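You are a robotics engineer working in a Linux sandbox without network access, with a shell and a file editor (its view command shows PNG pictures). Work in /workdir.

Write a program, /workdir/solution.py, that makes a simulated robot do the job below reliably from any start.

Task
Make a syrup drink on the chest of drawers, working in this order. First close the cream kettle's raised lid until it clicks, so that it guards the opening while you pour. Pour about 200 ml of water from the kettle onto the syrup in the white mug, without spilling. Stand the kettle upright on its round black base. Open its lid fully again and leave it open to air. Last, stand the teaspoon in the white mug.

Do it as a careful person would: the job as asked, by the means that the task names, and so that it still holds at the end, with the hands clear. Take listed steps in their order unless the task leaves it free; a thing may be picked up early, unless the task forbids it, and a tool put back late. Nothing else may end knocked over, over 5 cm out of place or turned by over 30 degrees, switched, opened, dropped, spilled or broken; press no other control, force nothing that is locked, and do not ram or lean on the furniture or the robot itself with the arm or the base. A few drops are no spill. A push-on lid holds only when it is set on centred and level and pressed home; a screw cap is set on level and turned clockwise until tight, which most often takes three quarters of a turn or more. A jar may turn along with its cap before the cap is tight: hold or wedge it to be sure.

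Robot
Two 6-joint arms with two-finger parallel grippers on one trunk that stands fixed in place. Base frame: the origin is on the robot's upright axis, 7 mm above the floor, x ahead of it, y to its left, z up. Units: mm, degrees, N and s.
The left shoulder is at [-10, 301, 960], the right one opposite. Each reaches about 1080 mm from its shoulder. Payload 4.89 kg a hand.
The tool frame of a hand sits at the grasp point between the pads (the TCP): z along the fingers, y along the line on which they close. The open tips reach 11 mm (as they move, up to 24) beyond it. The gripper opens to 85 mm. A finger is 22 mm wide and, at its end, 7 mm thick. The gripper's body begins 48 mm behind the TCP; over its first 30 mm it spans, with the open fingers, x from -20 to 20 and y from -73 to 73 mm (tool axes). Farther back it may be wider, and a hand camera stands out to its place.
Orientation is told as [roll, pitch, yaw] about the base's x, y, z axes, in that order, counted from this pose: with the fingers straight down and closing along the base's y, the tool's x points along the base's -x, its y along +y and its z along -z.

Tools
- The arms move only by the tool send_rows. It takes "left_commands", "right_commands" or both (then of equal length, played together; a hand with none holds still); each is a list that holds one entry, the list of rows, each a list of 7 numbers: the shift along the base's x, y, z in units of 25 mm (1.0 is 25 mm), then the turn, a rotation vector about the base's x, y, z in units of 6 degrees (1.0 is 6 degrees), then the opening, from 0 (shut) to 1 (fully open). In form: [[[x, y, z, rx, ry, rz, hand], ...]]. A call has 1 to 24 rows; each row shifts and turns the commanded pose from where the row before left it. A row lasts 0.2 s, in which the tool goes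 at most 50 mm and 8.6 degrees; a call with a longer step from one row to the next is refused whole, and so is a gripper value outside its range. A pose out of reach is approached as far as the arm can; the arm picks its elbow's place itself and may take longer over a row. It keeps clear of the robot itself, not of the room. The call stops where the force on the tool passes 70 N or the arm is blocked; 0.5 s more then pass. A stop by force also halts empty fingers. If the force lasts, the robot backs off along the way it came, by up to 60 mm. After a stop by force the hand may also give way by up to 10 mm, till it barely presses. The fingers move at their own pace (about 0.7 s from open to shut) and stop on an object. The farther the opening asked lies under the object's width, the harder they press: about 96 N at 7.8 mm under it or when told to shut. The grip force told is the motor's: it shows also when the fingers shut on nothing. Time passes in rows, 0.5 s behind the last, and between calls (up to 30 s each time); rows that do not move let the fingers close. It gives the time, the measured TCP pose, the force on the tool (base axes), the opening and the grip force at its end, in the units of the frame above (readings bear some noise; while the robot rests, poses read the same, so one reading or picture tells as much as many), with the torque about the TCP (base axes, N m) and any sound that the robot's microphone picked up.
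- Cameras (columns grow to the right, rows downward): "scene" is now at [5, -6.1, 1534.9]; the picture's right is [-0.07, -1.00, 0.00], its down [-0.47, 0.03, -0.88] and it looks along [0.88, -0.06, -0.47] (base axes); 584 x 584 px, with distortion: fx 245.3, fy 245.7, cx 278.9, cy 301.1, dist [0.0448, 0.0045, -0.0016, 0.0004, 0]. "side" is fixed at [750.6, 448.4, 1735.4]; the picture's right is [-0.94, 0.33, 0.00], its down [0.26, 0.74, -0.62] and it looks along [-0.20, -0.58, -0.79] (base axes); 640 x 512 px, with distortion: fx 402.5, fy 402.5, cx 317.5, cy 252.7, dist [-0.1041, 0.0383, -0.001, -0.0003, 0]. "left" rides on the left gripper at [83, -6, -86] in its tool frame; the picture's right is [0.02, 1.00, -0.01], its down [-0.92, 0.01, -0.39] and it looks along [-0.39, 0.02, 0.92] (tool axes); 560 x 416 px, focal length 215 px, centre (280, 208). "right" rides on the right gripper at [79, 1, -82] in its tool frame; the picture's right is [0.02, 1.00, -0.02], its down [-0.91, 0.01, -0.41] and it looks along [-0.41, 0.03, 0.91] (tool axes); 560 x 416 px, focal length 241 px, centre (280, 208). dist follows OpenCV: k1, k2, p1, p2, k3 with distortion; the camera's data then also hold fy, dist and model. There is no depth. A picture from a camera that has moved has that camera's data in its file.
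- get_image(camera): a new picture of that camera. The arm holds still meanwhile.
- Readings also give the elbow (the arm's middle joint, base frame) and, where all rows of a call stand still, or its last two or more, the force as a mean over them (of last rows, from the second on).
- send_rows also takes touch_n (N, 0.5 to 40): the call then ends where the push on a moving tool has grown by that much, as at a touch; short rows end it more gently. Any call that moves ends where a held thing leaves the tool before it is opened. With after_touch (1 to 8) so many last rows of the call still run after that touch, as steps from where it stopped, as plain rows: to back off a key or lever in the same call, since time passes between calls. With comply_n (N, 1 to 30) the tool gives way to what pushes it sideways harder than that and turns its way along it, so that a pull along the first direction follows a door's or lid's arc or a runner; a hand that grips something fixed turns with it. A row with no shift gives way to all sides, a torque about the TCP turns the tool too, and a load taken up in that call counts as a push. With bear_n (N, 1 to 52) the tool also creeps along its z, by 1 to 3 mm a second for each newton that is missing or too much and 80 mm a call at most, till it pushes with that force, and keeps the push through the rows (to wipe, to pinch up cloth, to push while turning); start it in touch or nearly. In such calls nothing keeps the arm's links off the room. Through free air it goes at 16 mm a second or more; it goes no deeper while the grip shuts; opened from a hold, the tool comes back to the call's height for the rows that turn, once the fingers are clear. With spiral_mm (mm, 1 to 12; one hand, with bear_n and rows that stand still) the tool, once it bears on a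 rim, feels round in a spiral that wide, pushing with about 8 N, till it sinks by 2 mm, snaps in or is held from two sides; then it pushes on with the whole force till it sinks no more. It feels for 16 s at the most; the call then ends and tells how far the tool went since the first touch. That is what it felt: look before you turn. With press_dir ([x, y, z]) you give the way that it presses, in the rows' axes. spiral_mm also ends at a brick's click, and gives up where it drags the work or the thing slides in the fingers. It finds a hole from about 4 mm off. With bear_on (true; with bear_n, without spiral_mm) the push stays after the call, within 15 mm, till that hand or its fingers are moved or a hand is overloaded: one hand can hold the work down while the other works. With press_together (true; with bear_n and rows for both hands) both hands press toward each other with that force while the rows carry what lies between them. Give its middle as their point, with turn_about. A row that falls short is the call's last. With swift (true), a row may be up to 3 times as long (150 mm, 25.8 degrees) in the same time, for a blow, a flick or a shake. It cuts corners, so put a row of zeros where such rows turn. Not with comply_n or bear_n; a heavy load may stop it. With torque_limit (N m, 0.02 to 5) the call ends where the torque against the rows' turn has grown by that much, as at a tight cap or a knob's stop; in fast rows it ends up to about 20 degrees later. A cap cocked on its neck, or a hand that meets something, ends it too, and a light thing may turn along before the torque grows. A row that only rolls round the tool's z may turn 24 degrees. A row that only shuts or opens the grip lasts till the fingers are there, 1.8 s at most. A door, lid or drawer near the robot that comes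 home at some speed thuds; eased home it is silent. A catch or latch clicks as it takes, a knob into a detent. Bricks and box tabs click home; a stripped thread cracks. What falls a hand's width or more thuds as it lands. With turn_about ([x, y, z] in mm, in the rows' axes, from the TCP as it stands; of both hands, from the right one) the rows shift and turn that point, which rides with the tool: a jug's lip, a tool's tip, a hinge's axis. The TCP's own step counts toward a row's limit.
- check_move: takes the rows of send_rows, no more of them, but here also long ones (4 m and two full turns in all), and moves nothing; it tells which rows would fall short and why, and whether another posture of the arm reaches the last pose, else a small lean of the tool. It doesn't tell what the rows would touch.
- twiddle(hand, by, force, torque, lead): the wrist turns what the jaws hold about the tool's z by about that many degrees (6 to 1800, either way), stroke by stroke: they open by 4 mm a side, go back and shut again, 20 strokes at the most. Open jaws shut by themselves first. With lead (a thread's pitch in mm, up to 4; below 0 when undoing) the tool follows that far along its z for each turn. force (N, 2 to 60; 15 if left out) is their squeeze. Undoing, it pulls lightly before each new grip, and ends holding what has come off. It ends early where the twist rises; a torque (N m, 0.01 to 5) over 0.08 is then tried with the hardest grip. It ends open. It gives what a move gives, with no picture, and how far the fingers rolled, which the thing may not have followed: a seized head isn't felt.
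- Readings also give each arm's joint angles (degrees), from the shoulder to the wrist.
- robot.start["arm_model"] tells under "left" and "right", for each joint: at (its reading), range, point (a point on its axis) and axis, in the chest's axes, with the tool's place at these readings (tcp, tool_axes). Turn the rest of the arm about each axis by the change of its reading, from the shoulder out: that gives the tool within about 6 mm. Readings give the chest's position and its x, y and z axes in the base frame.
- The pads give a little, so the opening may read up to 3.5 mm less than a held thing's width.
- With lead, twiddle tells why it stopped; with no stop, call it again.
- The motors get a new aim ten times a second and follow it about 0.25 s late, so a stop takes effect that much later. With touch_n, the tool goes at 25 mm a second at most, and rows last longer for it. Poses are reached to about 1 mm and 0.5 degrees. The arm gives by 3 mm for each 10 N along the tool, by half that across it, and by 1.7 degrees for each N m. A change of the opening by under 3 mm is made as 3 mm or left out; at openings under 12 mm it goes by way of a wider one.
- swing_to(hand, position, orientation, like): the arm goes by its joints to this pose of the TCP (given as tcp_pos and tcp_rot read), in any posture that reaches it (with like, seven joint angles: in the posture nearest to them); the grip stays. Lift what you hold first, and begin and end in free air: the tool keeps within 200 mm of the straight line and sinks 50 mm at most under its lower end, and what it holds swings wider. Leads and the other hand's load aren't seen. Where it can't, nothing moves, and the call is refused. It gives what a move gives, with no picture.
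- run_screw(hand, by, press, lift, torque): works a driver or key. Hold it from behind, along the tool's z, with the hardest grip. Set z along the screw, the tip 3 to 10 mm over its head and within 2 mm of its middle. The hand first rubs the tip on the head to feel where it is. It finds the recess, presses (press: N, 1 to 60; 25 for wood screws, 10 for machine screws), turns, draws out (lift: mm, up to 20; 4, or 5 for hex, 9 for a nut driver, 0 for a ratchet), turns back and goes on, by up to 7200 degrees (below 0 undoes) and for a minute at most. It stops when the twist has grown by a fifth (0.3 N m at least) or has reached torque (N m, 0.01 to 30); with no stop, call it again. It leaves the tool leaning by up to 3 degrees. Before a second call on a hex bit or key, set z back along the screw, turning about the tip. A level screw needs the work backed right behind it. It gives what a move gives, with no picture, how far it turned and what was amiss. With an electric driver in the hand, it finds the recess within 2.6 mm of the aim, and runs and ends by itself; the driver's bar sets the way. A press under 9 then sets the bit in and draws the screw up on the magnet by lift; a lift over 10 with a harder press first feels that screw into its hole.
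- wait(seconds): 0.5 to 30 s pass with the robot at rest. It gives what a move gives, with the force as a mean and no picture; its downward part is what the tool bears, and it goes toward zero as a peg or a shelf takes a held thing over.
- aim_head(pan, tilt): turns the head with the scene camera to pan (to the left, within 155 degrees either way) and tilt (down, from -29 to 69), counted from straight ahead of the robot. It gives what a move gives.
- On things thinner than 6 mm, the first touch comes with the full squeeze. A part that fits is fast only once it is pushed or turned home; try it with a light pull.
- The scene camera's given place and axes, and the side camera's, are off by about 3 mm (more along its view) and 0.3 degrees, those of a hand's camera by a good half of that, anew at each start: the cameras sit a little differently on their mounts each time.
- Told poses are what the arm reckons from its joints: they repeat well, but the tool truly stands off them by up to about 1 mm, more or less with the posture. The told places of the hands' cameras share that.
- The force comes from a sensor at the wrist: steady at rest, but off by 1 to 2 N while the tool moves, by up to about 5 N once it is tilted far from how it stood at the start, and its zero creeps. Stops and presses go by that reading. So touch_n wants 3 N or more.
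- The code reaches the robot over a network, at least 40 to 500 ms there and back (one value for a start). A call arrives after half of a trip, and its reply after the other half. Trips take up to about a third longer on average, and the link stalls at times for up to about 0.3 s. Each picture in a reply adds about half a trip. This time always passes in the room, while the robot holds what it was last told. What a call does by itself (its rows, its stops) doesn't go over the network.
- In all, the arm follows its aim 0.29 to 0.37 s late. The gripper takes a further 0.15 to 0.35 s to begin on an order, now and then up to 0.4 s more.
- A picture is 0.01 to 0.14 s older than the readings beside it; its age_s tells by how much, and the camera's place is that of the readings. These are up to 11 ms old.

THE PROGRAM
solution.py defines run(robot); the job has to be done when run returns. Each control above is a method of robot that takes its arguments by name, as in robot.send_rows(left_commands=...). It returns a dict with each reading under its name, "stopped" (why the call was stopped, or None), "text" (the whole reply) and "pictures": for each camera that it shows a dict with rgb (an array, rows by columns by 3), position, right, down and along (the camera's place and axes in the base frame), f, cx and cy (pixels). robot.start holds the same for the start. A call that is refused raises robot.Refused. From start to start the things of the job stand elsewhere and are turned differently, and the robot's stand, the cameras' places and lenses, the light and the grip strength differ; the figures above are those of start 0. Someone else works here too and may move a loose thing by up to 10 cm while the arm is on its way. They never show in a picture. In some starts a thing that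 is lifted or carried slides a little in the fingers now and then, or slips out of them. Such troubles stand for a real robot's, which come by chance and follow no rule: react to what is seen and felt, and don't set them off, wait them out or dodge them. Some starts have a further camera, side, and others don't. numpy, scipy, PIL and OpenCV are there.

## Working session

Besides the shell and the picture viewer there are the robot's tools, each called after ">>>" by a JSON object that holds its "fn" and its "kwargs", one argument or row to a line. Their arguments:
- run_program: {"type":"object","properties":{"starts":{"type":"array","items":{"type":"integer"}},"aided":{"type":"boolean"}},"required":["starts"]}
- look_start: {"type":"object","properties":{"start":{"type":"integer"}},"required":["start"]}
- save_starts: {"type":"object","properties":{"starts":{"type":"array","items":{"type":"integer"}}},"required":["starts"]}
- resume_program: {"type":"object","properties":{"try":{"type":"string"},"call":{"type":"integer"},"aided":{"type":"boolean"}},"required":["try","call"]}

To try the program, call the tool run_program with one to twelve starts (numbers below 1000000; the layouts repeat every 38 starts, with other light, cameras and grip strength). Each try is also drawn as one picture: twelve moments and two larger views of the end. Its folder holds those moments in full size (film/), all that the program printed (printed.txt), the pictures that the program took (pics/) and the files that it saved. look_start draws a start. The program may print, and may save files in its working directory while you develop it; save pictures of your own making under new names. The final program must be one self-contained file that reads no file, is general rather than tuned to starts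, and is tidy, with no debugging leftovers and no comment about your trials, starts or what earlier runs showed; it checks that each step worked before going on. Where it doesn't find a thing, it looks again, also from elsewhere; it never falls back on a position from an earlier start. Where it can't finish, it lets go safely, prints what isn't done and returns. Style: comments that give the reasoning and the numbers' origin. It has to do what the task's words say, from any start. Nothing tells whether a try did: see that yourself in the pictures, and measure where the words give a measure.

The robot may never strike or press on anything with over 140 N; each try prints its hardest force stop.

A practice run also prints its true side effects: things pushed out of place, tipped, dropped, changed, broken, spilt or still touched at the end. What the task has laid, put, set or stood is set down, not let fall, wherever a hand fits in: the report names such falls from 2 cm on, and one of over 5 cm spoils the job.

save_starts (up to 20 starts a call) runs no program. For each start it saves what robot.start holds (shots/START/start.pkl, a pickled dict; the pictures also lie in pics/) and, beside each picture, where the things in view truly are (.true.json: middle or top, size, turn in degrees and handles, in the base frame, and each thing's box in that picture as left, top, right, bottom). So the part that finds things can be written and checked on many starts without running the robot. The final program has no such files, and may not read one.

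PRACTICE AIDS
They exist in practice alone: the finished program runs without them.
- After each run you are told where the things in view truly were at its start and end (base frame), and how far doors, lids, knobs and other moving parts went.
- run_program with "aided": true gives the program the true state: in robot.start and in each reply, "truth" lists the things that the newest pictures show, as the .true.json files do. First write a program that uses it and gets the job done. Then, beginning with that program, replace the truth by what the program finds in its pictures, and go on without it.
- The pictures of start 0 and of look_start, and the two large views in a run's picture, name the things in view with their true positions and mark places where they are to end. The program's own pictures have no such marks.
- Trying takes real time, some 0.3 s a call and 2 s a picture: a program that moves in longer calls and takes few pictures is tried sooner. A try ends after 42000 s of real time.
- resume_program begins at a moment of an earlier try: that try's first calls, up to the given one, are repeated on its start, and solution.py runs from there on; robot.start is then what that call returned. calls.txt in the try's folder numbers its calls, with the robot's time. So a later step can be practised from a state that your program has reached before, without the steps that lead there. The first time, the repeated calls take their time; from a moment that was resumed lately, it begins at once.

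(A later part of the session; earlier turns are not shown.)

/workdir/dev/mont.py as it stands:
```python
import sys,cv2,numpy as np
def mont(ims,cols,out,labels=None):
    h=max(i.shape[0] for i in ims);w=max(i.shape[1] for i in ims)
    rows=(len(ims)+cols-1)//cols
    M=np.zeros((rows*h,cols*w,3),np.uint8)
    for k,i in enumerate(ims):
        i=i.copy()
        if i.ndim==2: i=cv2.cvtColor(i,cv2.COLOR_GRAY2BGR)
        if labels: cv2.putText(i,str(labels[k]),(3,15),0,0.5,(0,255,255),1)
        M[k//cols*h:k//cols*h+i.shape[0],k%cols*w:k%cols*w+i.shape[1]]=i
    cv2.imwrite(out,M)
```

View /tmp/side0.png

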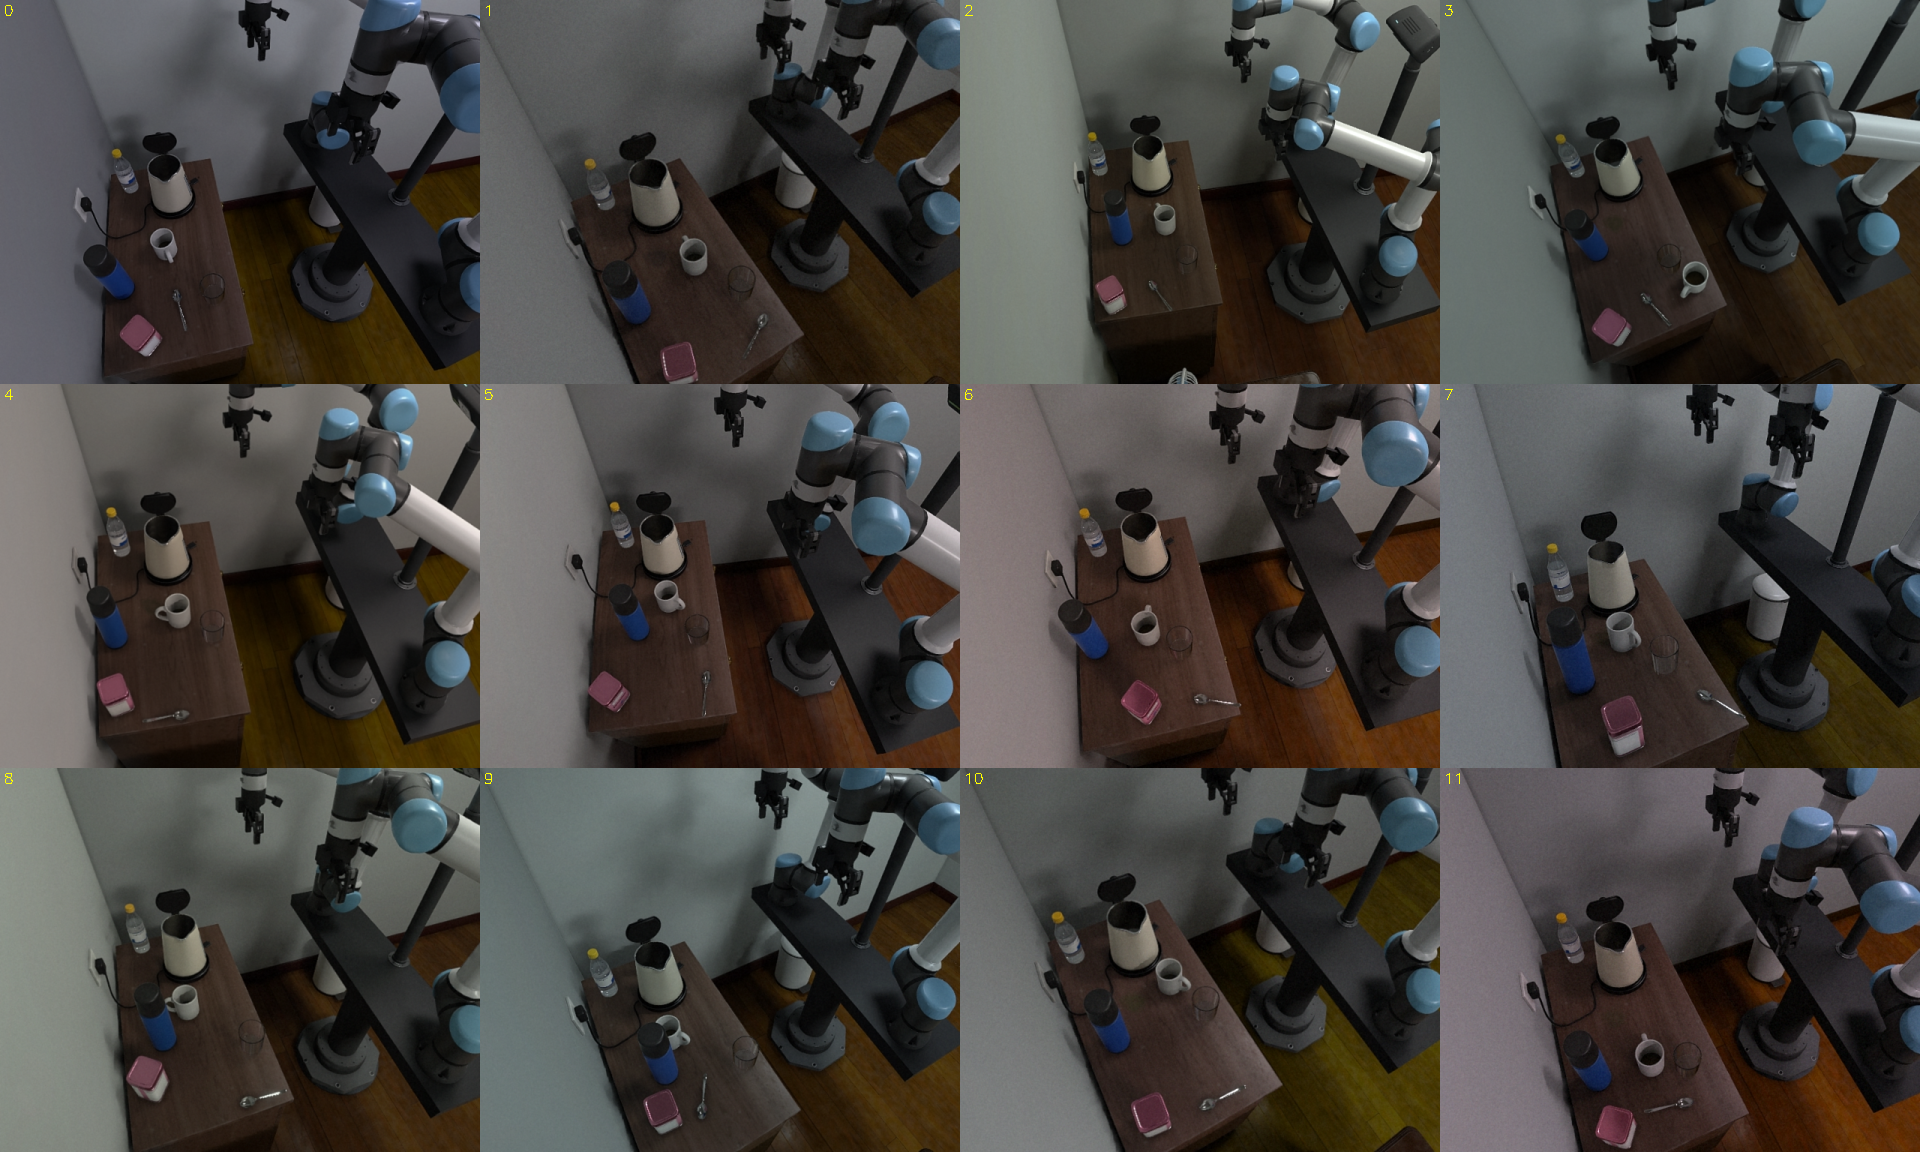

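View /tmp/scene0.png

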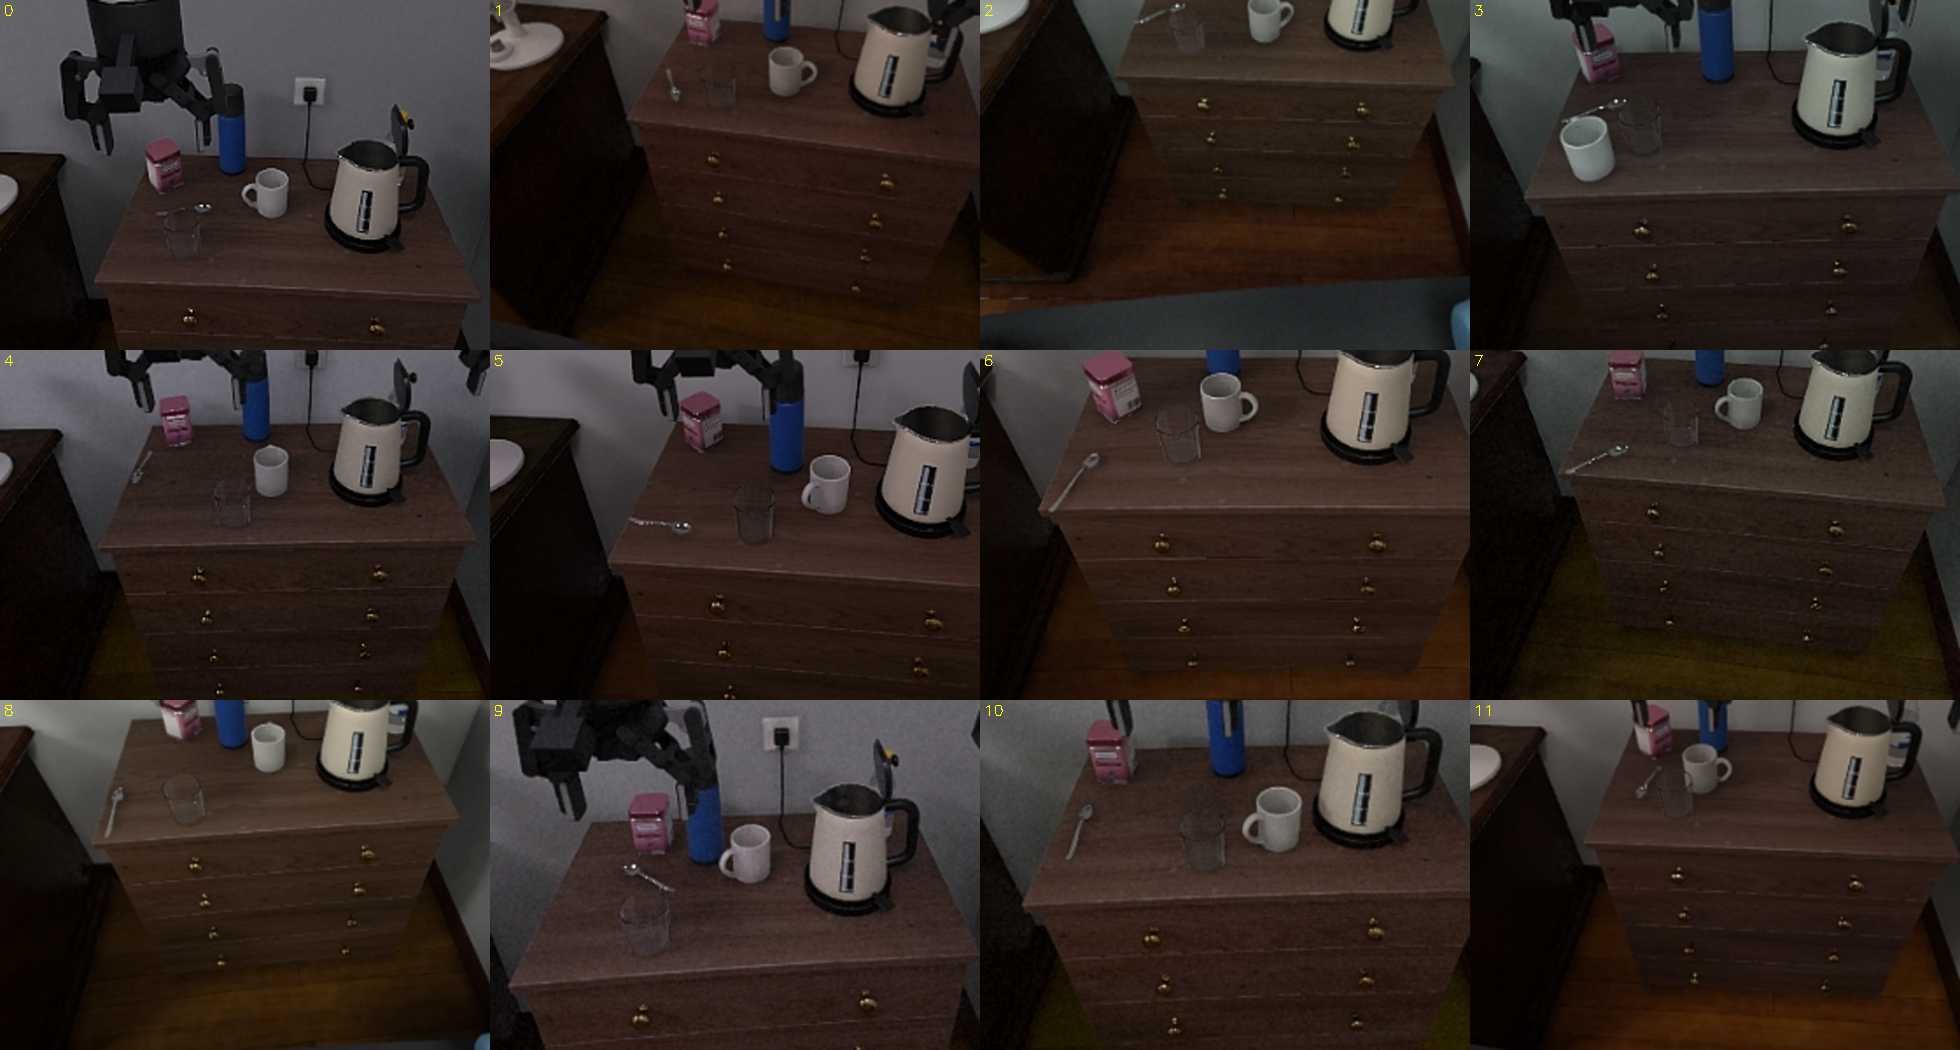

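```bash
cd /workdir; cat > dev/lib0.py <<'E'
import numpy as np, cv2, pickle
from scipy.spatial.transform import Rotation as Rot
np.set_printoptions(precision=2,suppress=True,linewidth=160)
DOWN=np.diag([-1.,1,-1])
def unit(v): v=np.asarray(v,float); return v/np.linalg.norm(v)
def turn(axis,deg): return Rot.from_rotvec(unit(axis)*np.radians(deg)).as_matrix()
def rpy2R(r): return Rot.from_euler('xyz',r,degrees=True).as_matrix()@DOWN
def R2rpy(R): return Rot.from_matrix(R@DOWN).as_euler('xyz',degrees=True)
def frame(z,x):
    z=unit(z); x=np.asarray(x,float); x=unit(x-z*(x@z)); return np.c_[x,np.cross(z,x),z]
class Bot:
    def __init__(s,robot):
        s.r=robot; s.last=robot.start
        s.open={h:min(1,s.last[h+'_finger_gap']/85) if s.last[h+'_gripper_force']<5 else 0 for h in('left','right')}
        s.n=0
    def pose(s,h): return np.array(s.last[h+'_tcp_pos']),rpy2R(s.last[h+'_tcp_rot'])
    def rows(s,h,rows,**k):
        for i in range(0,len(rows),24):
            s.last=s.r.send_rows(**{h+'_commands':[[list(map(float,r)) for r in rows[i:i+24]]]},**k)
            if s.last['stopped']: print('STOP',s.last['stopped']); break
        return s.last
    def path(s,h,wps,step=40,dstep=7,op=None,**k):
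        p,R=s.pose(h); rows=[]
        if op is not None: s.open[h]=op/85
        for q,Q in wps:
            q=p if q is None else np.asarray(q,float); Q=R if Q is None else Q
            rv=Rot.from_matrix(Q@R.T).as_rotvec(degrees=True)
            n=int(max(1,np.ceil(np.linalg.norm(q-p)/step),np.ceil(np.linalg.norm(rv)/dstep)))
            rows+=[[*((q-p)/n/25),*(rv/n/6),s.open[h]]]*n
            p,R=q,Q
        return s.rows(h,rows,**k)
    def go(s,h,q,Q=None,**k): return s.path(h,[(q,Q)],**k)
    def grip(s,h,mm,n=1):
        s.open[h]=mm/85; return s.rows(h,[[0]*6+[s.open[h]]]*n)
    def pic(s,cam,name=None):
        r=s.r.get_image(camera=cam); p=dict(r['pictures'][cam]); p['truth']=r.get('truth')
        p['read']={k:v for k,v in s.last.items() if k not in('pictures','truth')}
        pickle.dump(p,open(f'p{s.n:02d}_{name or cam}.pkl','wb')); s.n+=1
        return p
    def show(s,h,tag=''):
        l=s.last
        print(tag,'t',l['t'],'pos',l[h+'_tcp_pos'],'rot',l[h+'_tcp_rot'],'F',l[h+'_force'],'T',l[h+'_wrist_torque'],'gap',l[h+'_finger_gap'],l[h+'_gripper_force'],'q',l[h+'_joint angles'],{k:v for k,v in l.items() if 'sound' in k or 'mean' in k})
    def camrel(s,h):
        st=s.r.start; c=st['pictures'][h]; p=np.array(st[h+'_tcp_pos']);R=rpy2R(st[h+'_tcp_rot'])
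        return R.T@(c['position']-p),R.T@np.c_[c['right'],c['down'],c['along']]
def truth(r): return {t['name']:t for t in r['truth']}
E
cat > dev/e1.py <<'E'
def run(robot):
    b=Bot(robot); T=truth(robot.start); print(T)
    K=np.array(T['kettle base']['centre']); z0=T['kettle base']['foot_top_z'][0]; K[2]=z0
    r=b.go('left',[400,350,1290]); print(r['text']); print(r.keys(), r['pictures'].keys())
    r=robot.aim_head(pan=0,tilt=42); print(r['text'], r['pictures'].keys())
    b.pic('scene')
    # above the kettle
    b.go('right',K+[-60,-40,420],DOWN); b.show('right'); b.pic('right')
    b.go('right',K+[60,-40,400],DOWN); b.show('right'); b.pic('right')
    b.go('right',K+[-160,-60,380],frame([1,0,-1.2],[-1,0,0])); b.show('right'); b.pic('right')
    b.go('right',K+[-250,-60,400],DOWN)
    b.go('right',K+[-250,-60,400],turn([0,0,1],90)@DOWN); b.show('right')
    b.go('right',K+[0,-160,380],turn([0,0,1],90)@DOWN); b.show('right'); b.pic('right')
    b.go('right',K+[0,-170,290],turn([1,0,0],20)@turn([0,0,1],90)@DOWN); b.show('right'); b.pic('right')
    b.go('right',K+[-160,-170,330],turn([0,0,1],45)@DOWN); b.show('right'); 
    b.go('right',K+[-130,-80,300],frame([1,0,-1],[-1,0,0])); b.show('right'); b.pic('right')
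    b.go('right',K+[-130,-80,200],frame([1,0,-1],[-1,0,0])); b.show('right'); b.pic('right')
    b.pic('side')
E
cat dev/lib0.py dev/e1.py > solution.py
```

```text
(no output)
```

>>> {"fn": "run_program", "kwargs": {
  "starts": [3],
  "aided": true
}}

```text
start 3: the program ran to its end; ended at 33 s after 21 calls; force stops 0; side effects: none; picture: runs/003_start3/film.png
truly, at the start (base frame, mm): kettle lid middle [752.0, -218.0, 1081.0], turned to 82.0 degrees (shut 0.0, open 82.0); kettle middle [751.0, -196.0, 922.0], turned -88.0 degrees; mug middle [628.0, 322.0, 856.0], turned 35.0 degrees; kettle base middle [750.0, -164.0, 820.0], turned -88.0 degrees; teaspoon middle [764.0, 352.0, 815.0], turned -66.0 degrees; kettle switch middle [656.0, -224.0, 846.0], turned to 0.0 degrees (shut 0.0, open 14.0); tumbler middle [672.0, 225.0, 854.0], turned -135.0 degrees; lid middle [912.0, -288.0, 1018.0], turned -129.0 degrees
truly, at the end (base frame, mm): kettle lid middle [752.0, -218.0, 1081.0], turned to 82.0 degrees (shut 0.0, open 82.0); kettle middle [751.0, -196.0, 922.0], turned -88.0 degrees; mug middle [628.0, 322.0, 856.0], turned 35.0 degrees; kettle base middle [750.0, -164.0, 820.0], turned -88.0 degrees; teaspoon middle [764.0, 352.0, 815.0], turned -66.0 degrees; kettle switch middle [656.0, -224.0, 846.0], turned to 0.0 degrees (shut 0.0, open 14.0); lid middle [912.0, -288.0, 1018.0], turned -129.0 degrees; water bottle middle [912.0, -288.0, 915.0], turned -129.0 degrees; kettle base cord middle [942.0, -58.0, 853.0]; top chest drawer middle [716.0, 26.0, 688.0], slid to 0.0 (shut 0.0, open 343.0); kettle base plug middle [1013.0, -32.0, 1028.0], turned -88.0 degrees; flask cup middle [900.0, 93.0, 1040.0],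 turned -111.0 degrees; vacuum flask middle [900.0, 93.0, 935.0], turned -111.0 degrees
truly, parts that move: kettle lid turns from 0 (shut) to 82 (open) degrees: 82 at the start, 82 to 82 on the way, 82 at the end; kettle switch turns from 0 (shut) to 14 (open) degrees: 0 at the start, 0 to 0 on the way, 0 at the end; top chest drawer slides from 0 (shut) to 343 (open) mm: 0 at the start, 0 to 0 on the way, 0 at the end
left_finger_gap', 'left_gripper_force', 'left_joint angles', 'left_elbow', 'right_tcp_pos', 'right_tcp_rot', 'right_force', 'right_wrist_torque', 'right_finger_gap', 'right_gripper_force', 'right_joint angles', 'right_elbow', "left joints allow a turn about the tool's z of", 'chest position', 'chest axes', 'head pan, tilt', 'truth', 'pictures']) dict_keys([])
t: 3.6
left_tcp_pos: [400.2, 349.8, 1289.6]
left_tcp_rot: [0.0, 0.0, 0.0]
left_force: [-0.2, 0.1, 0.2]
left_wrist_torque: [-0.02, -0.04, 0.0]
left_finger_gap: 85.2
left_gripper_force: 0.1
left_joint angles: [-11.0, -18.3, 0.0, 82.9, 64.6, 90.0, -11.0]
left_elbow: [-69.9, 387.8, 1362.9]
right_tcp_pos: [511.0, -229.0, 1210.8]
right_tcp_rot: [0.1, 0.0, 0.0]
right_force: [0.1, 0.2, 0.3]
right_wrist_torque: [-0.02, 0.01, -0.01]
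right_finger_gap: 85.2
right_gripper_force: 0.1
right_joint angles: [7.0, -2.0, 0.0, 82.0, 80.0, 89.9, 7.0]
right_elbow: [44.0, -415.0, 1385.1]
chest position: [-0.1, -0.2, 960.1]
chest axes: [[1.0, 0.0, 0.0], [0.0, 1.0, 0.0], [0.0, 0.0, 1.0]]
head pan, tilt: [0.1, 42.0] dict_keys([])
 t 6.2 pos [690.3, -204.1, 1227.6] rot [0.0, 0.1, 0.0] F [-0.3, 0.0, 0.3] T [0.0, -0.06, 0.0] gap 85.2 0.1 q [7.3, 25.3, 0.0, 45.9, 71.1, 89.9, 7.2] {}
 t 8.8 pos [794.7, -204.4, 1209.6] rot [0.0, -0.2, 0.1] F [0.1, -0.4, -0.1] T [0.06, 0.02, -0.01] gap 85.2 0.1 q [6.3, 52.5, 0.0, 1.2, 53.9, 90.0, 6.2] {}
 t 12.0 pos [589.5, -224.8, 1187.3] rot [0.1, -40.2, -0.1] F [2.0, -0.4, -1.8] T [0.1, 0.03, -0.02] gap 85.2 0.0 q [9.0, -8.5, 0.0, 109.1, 140.5, 95.8, 7.0] {}
 t 18.5 pos [499.3, -223.7, 1208.0] rot [0.0, 0.2, 89.9] F [0.3, -0.3, -0.2] T [0.05, 0.03, 0.0] gap 85.2 0.0 q [8.0, -3.2, 0.0, 83.5, 80.3, 90.2, -81.9] {}
 t 21.0 pos [750.2, -323.7, 1186.9] rot [0.1, 0.2, 89.8] F [-0.2, -0.5, 0.2] T [0.08, -0.01, 0.0] gap 85.2 0.0 q [-3.1, 28.8, 0.0, 46.9, 75.6, 90.2, -92.9] {}
 t 23.3 pos [749.7, -333.9, 1099.0] rot [-0.2, -20.1, 90.3] F [1.9, -1.5, -1.0] T [0.26, 0.24, 0.1] gap 85.2 0.1 q [-10.9, 25.8, 0.0, 65.7, 87.5, 70.3, -101.9] {}
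 t 26.5 pos [590.1, -333.9, 1137.8] rot [0.2, -0.2, 44.8] F [0.6, -0.7, 0.2] T [0.11, 0.09, -0.01] gap 85.2 0.1 q [-5.3, 3.8, 0.0, 86.8, 90.5, 89.7, -50.2] {}
 t 29.4 pos [619.3, -243.9, 1108.1] rot [-0.2, -45.0, 0.1] F [1.9, -0.4, -2.4] T [0.1, -0.07, -0.03] gap 85.2 0.1 q [6.2, -2.2, 0.0, 118.8, 161.5, 94.6, 4.3] {}
 t 31.6 pos [620.0, -243.7, 1008.0] rot [-0.3, -45.0, 0.2] F [2.3, -0.2, -2.0] T [0.09, 0.0, -0.04] gap 85.2 0.1 q [6.2, 7.2, 0.0, 127.0, 179.0, 94.5, 4.2] {}
```

```bash
cd /workdir; ls runs/003_start3 runs/003_start3/pics; head -c 2500 runs/003_start3/printed.txt; cat runs/003_start3/calls.txt | cut -c1-150; cat > dev/vp.py <<'E'
import sys,glob,pickle,cv2,os
from mont import mont
# usage: vp.py out cols scale files...
out=sys.argv[1];cols=int(sys.argv[2]);sc=float(sys.argv[3])
ims=[];lab=[]
for f in sys.argv[4:]:
    im=pickle.load(open(f,'rb'))['rgb'][...,::-1] if f.endswith('pkl') else cv2.imread(f)
    g=float(os.environ.get('G',1))
    if g!=1: im=(255*(im/255.)**g).astype('uint8')
    if os.environ.get('C'):
        a=[int(x) for x in os.environ['C'].split(',')]; im=im[a[1]:a[3],a[0]:a[2]]
    ims.append(cv2.resize(im,None,fx=sc,fy=sc,interpolation=cv2.INTER_CUBIC if sc>1 else cv2.INTER_AREA)); p=f.split('/'); lab.append([x for x in p if '_start' in x][0][:16]+' '+p[-1][:-4] if '_start' in f else f)
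mont(ims,cols,out,lab)
E
G=0.7 python3 dev/vp.py /tmp/a.png 3 1.15 runs/003_start3/p0[1-7]*.pkl
```

```text
runs/003_start3:
calls.txt
film
film.png
p00_scene.pkl
p01_right.pkl
p02_right.pkl
p03_right.pkl
p04_right.pkl
p05_right.pkl
p06_right.pkl
p07_right.pkl
p08_side.pkl
pics
printed.txt
solution.py

runs/003_start3/pics:
000_left.json
000_left.png
000_right.json
000_right.png
000_scene.json
000_scene.png
000_side.json
000_side.png
003_scene.json
003_scene.png
005_right.json
005_right.png
007_right.json
007_right.png
010_right.json
010_right.png
016_right.json
016_right.png
018_right.json
018_right.png
022_right.json
022_right.png
025_right.json
025_right.png
026_side.json
026_side.png
{'kettle lid': {'name': 'kettle lid', 'centre': [752.0, -218.0, 1081.0], 'handles': [[753.0, -239.0, 1100.0]], 'moves': 'turns', 'axis': [1.0, 0.04, 0.0], 'pivot': [752.0, -226.0, 1023.0], 'now': 82.0, 'shut_open': [0.0, 82.0]}, 'kettle': {'name': 'kettle', 'centre': [751.0, -196.0, 922.0], 'size': [219.0, 156.0, 196.0], 'yaw': -88.0, 'tilt': 0, 'foot_top_z': [824.0, 1020.0], 'handles': [[755.0, -289.0, 937.0]]}, 'mug': {'name': 'mug', 'centre': [628.0, 322.0, 856.0], 'size': [116.0, 78.0, 95.0], 'yaw': 35.0, 'tilt': 0, 'foot_top_z': [808.0, 903.0], 'handles': [[672.0, 353.0, 864.0]]}, 'kettle base': {'name': 'kettle base', 'centre': [750.0, -164.0, 820.0], 'size': [179.0, 179.0, 23.0], 'yaw': -88.0, 'tilt': 0, 'foot_top_z': [808.0, 831.0]}, 'teaspoon': {'name': 'teaspoon', 'centre': [764.0, 352.0, 815.0], 'size': [140.0, 29.0, 14.0], 'yaw': -66.0, 'tilt': 0, 'foot_top_z': [808.0, 823.0], 'handles': [[756.0, 370.0, 815.0]]}, 'kettle switch': {'name': 'kettle switch', 'centre': [656.0, -224.0, 846.0], 'handles': [[651.0, -226.0, 850.0]], 'moves': 'turns', 'axis': [0.53, -0.85, 0.0], 'pivot':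 [689.0, -203.0, 846.0], 'now': 0.0, 'shut_open': [0.0, 14.0]}, 'tumbler': {'name': 'tumbler', 'centre': [672.0, 225.0, 854.0], 'size': [80.0, 78.0, 92.0], 'yaw': -135.0, 'tilt': 0, 'foot_top_z': [808.0, 900.0]}, 'lid': {'name': 'lid', 'centre': [912.0, -288.0, 1018.0], 'size': [32.0, 32.0, 13.0], 'yaw': -129.0, 'tilt': 0, 'foot_top_z': [1012.0, 1025.0]}}
t: 2.1
left_tcp_pos: [400.1, 349.8, 1289.6]
left_tcp_rot: [-0.2, -0.1, 0.0]
left_force: [-0.2, 0.1, 0.3]
left_wrist_torque: [-0.03, -0.03, -0.01]
left_finger_gap: 85.2
left_gripper_force: 0.1
left_joint angles: [-11.2, -18.4, 0.0, 83.0, 64.6, 89.8, -11.2]
left_elbow: [-70.0, 387.0, 1363.1]
right_tcp_pos: [511.0, -228.9, 1210.8]
right_tcp_rot: [0.1, 0.0, 0.0]
right_force: [0.1, 0.2, 0.0]
right_wrist_torque: [-0.02, 0.02, -0.01]
right_finger_gap: 85.2
right_gripper_force: 0.0
right_joint angles: [7.0, -2.0, 0.0, 82.0, 80.0, 89.9, 7.0]
right_elbow: [44.0, -415.0, 1385.1]
left joints allow a turn about the tool's z of: [160.0, -180.0]
chest position: [-0.1, -0.2, 960.1]
chest axes: [[1.0, 0.0001, 0.0], [-0.0001, 1.0, 0.0], [0.0, 0.0, 1.0]]
head pan, tilt: [0.5, 38.7]
dict_keys(['stopped', 'text', 't', 'left_tcp_pos', 'left_tcp_rot', 'left_force', 'left_wrist_torque', 'left_finger_gap', 'left_gripper_force', 'left_joint angles', 'left_elbow', 'right_tcp_pos', 'right_tcp_rot', 'right_force', 'right_wrist_torque', 'right_finge1 2.1 s send_rows
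2 3.6 s aim_head
3 4.0 s get_image
4 6.2 s send_rows
5 6.7 s get_image
6 8.8 s send_rows
7 9.2 s get_image
8 12.0 s send_rows
9 12.3 s get_image
10 14.9 s send_rows
11 18.5 s send_rows
12 21.0 s send_rows
13 21.5 s get_image
14 23.3 s send_rows
15 23.7 s get_image
16 26.5 s send_rows
17 29.4 s send_rows
18 29.8 s get_image
19 31.6 s send_rows
20 32.1 s get_image
21 32.7 s get_image
```

View /tmp/a.png

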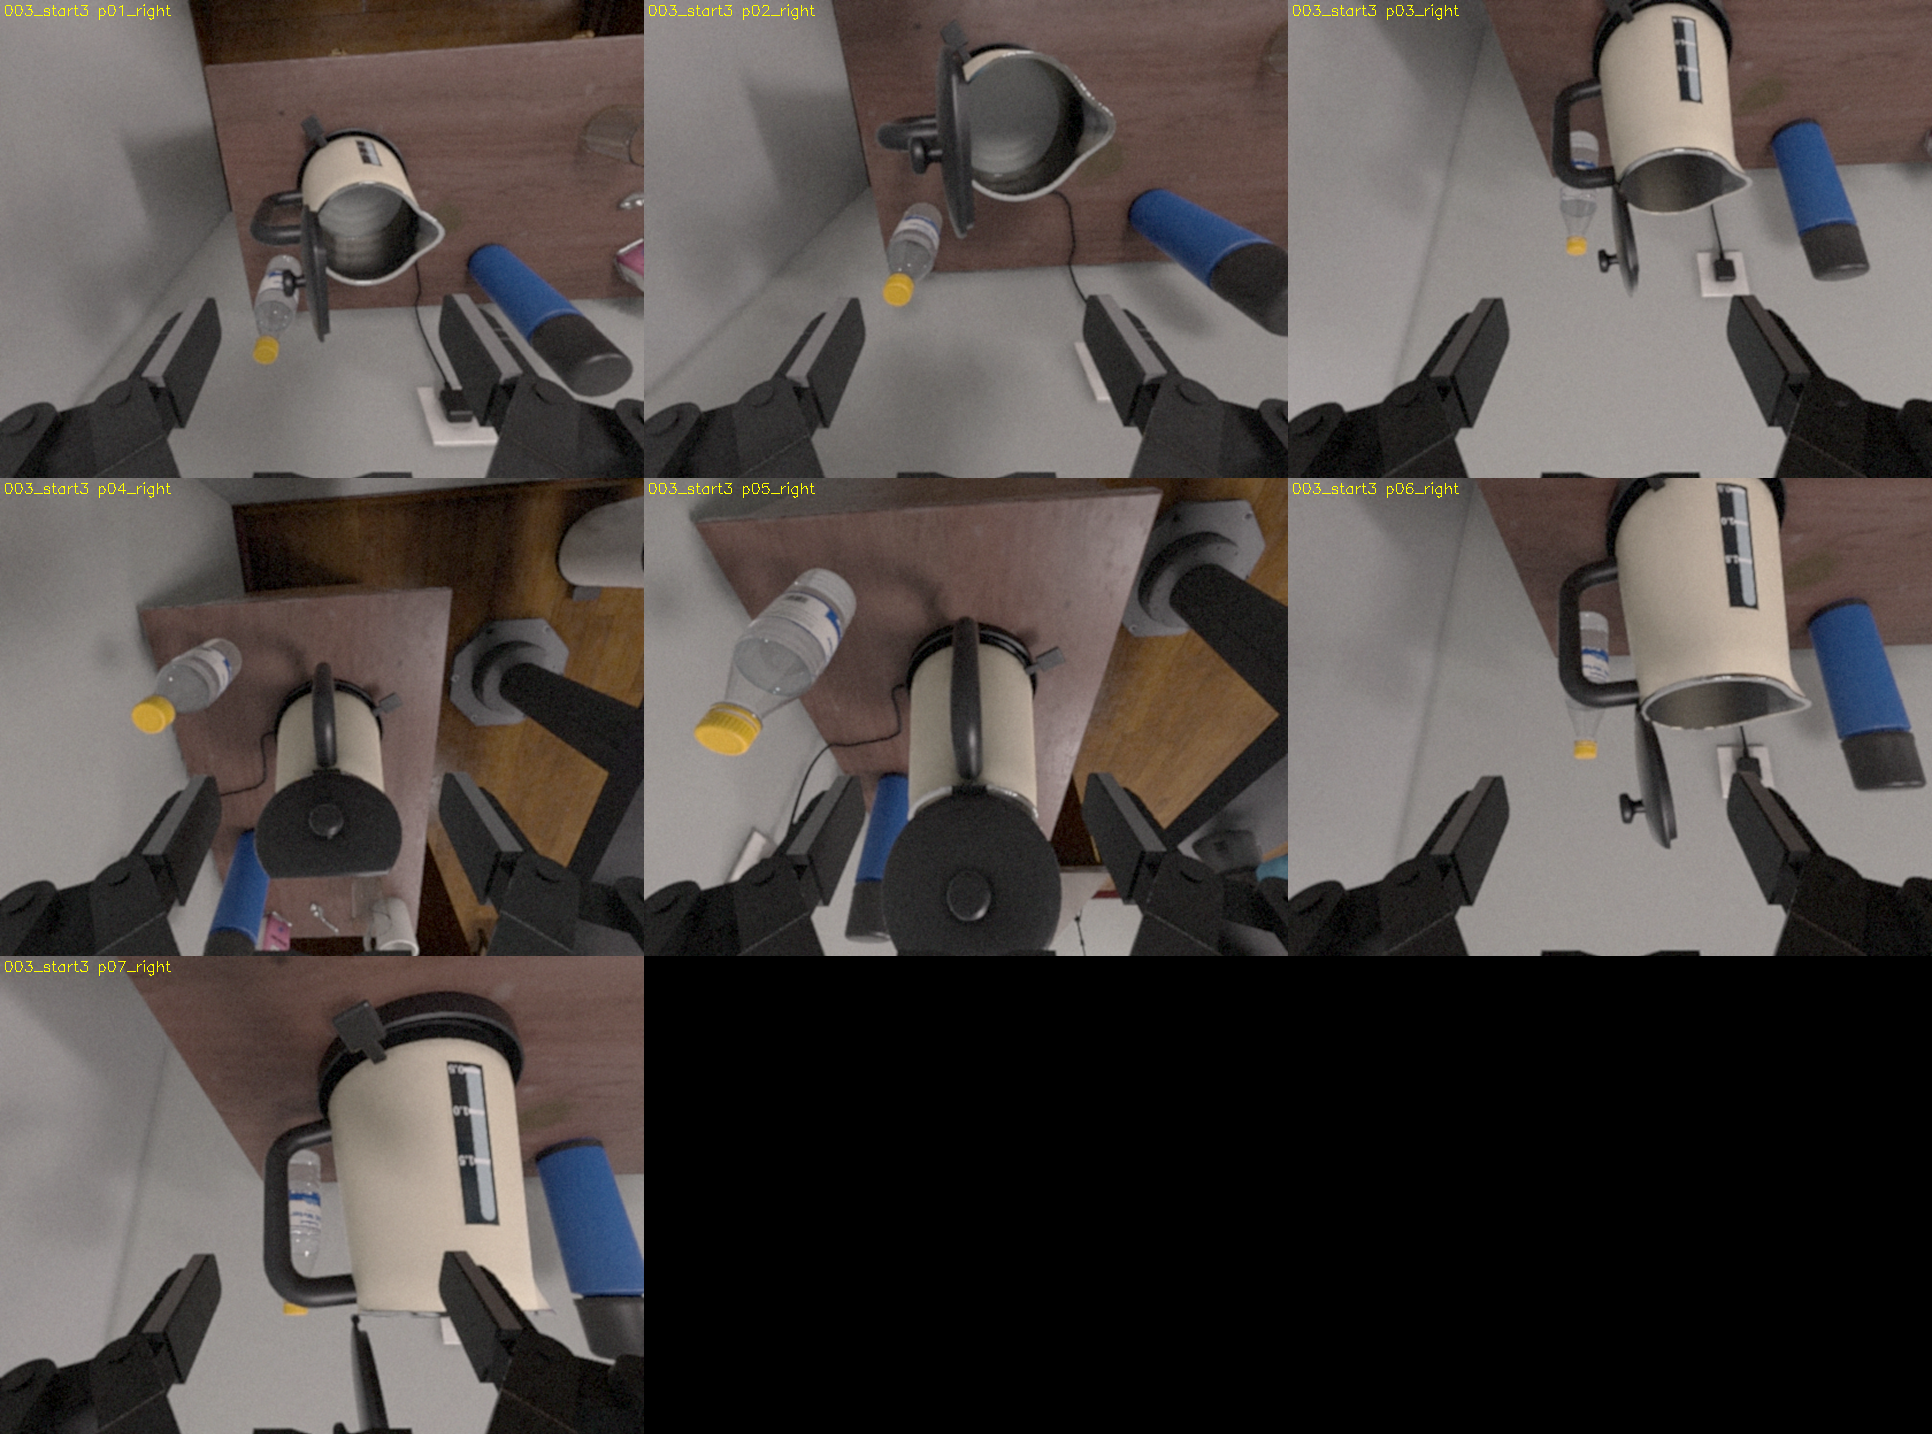

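```bash
cd /workdir; cat > dev/geo.py <<'E'
import numpy as np,cv2,pickle,glob,json
from lib0 import *
from mont import mont
def load(f): return pickle.load(open(glob.glob(f)[0],'rb'))
def project(c,P):
    d=np.asarray(P,float)-c['position']; z=d@c['along']; x=d@c['right']/z; y=d@c['down']/z
    if c.get('dist') is not None:
        k1,k2,p1,p2,k3=c['dist']; r=x*x+y*y; g=1+k1*r+k2*r*r+k3*r**3
        x,y=x*g+2*p1*x*y+p2*(r+2*x*x),y*g+p1*(r+2*y*y)+2*p2*x*y
    return np.stack([c['cx']+c['f']*x,c['cy']+c.get('fy',c['f'])*y],-1)
def ray(c,uv):
    uv=np.asarray(uv,float)
    K=np.array([[c['f'],0,c['cx']],[0,c.get('fy',c['f']),c['cy']],[0,0,1]])
    n=cv2.undistortPoints(uv.reshape(-1,1,2),K,np.array(c.get('dist',np.zeros(5)),float)).reshape(uv.shape)
    d=n[...,:1]*c['right']+n[...,1:]*c['down']+c['along']
    return d/np.linalg.norm(d,axis=-1,keepdims=True)
def hit(c,uv,z):
    d=ray(c,uv); return c['position']+d*((z-c['position'][2])/d[...,2])[...,None]
def rect(c,o,a,b,ar,br,k=4,grid=10,g=0.6):
    A,B=np.meshgrid(np.arange(ar[0],ar[1],1/k),np.arange(br[1],br[0],-1/k))
    P=o+A[...,None]*a+B[...,None]*b
    uv=(project(c,P)-0.5).astype(np.float32)
    im=cv2.remap(c['rgb'][...,::-1].copy(),uv[...,0],uv[...,1],cv2.INTER_CUBIC)
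    im=(255*(im/255.)**g).astype('uint8')
    if grid:
        ov=im.copy()
        for x in range(int(np.ceil(ar[0]/grid))*grid,int(ar[1]),grid):
            X=int((x-ar[0])*k); cv2.line(ov,(X,0),(X,9999),(0,255,0) if x%50 else (0,0,255),1)
            if x%(2*grid)==0: cv2.putText(im,str(x),(X-10,im.shape[0]-5),0,0.4,(0,255,255));cv2.putText(ov,str(x),(X-10,im.shape[0]-5),0,0.4,(0,255,255))
        for y in range(int(np.ceil(br[0]/grid))*grid,int(br[1]),grid):
            Y=int((br[1]-y)*k); cv2.line(ov,(0,Y),(9999,Y),(0,255,0) if y%50 else (0,0,255),1)
            if y%(2*grid)==0: cv2.putText(im,str(y),(0,Y+4),0,0.4,(0,255,255));cv2.putText(ov,str(y),(0,Y+4),0,0.4,(0,255,255))
        im=cv2.addWeighted(im,.75,ov,.25,0)
    return im
E
cd dev; python3 -c "
from geo import *
o=np.array([750,-164,824.]);y=np.radians(92.2);u=np.array([np.cos(y),np.sin(y),0]);Z=np.array([0,0,1.]);v=np.cross(Z,u)
ims=[rect(load(f'../runs/003_start3/p0{i}*'),o,u,Z,(-150,100),(-30,330),k=3.2) for i in (6,7)]
mont(ims,2,'/tmp/a.png')
ims=[rect(load(f'../runs/003_start3/p0{i}*'),o+[0,0,196],u,v,(-150,100),(-90,90),k=3.2) for i in (1,2)]
ims+=[rect(load(f'../runs/003_start3/p0{i}*'),o-125*u,Z,v,(0,250),(-90,90),k=3.2) for i in (4,5)]
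mont(ims,2,'/tmp/b.png')
"
```

```text
(no output)
```

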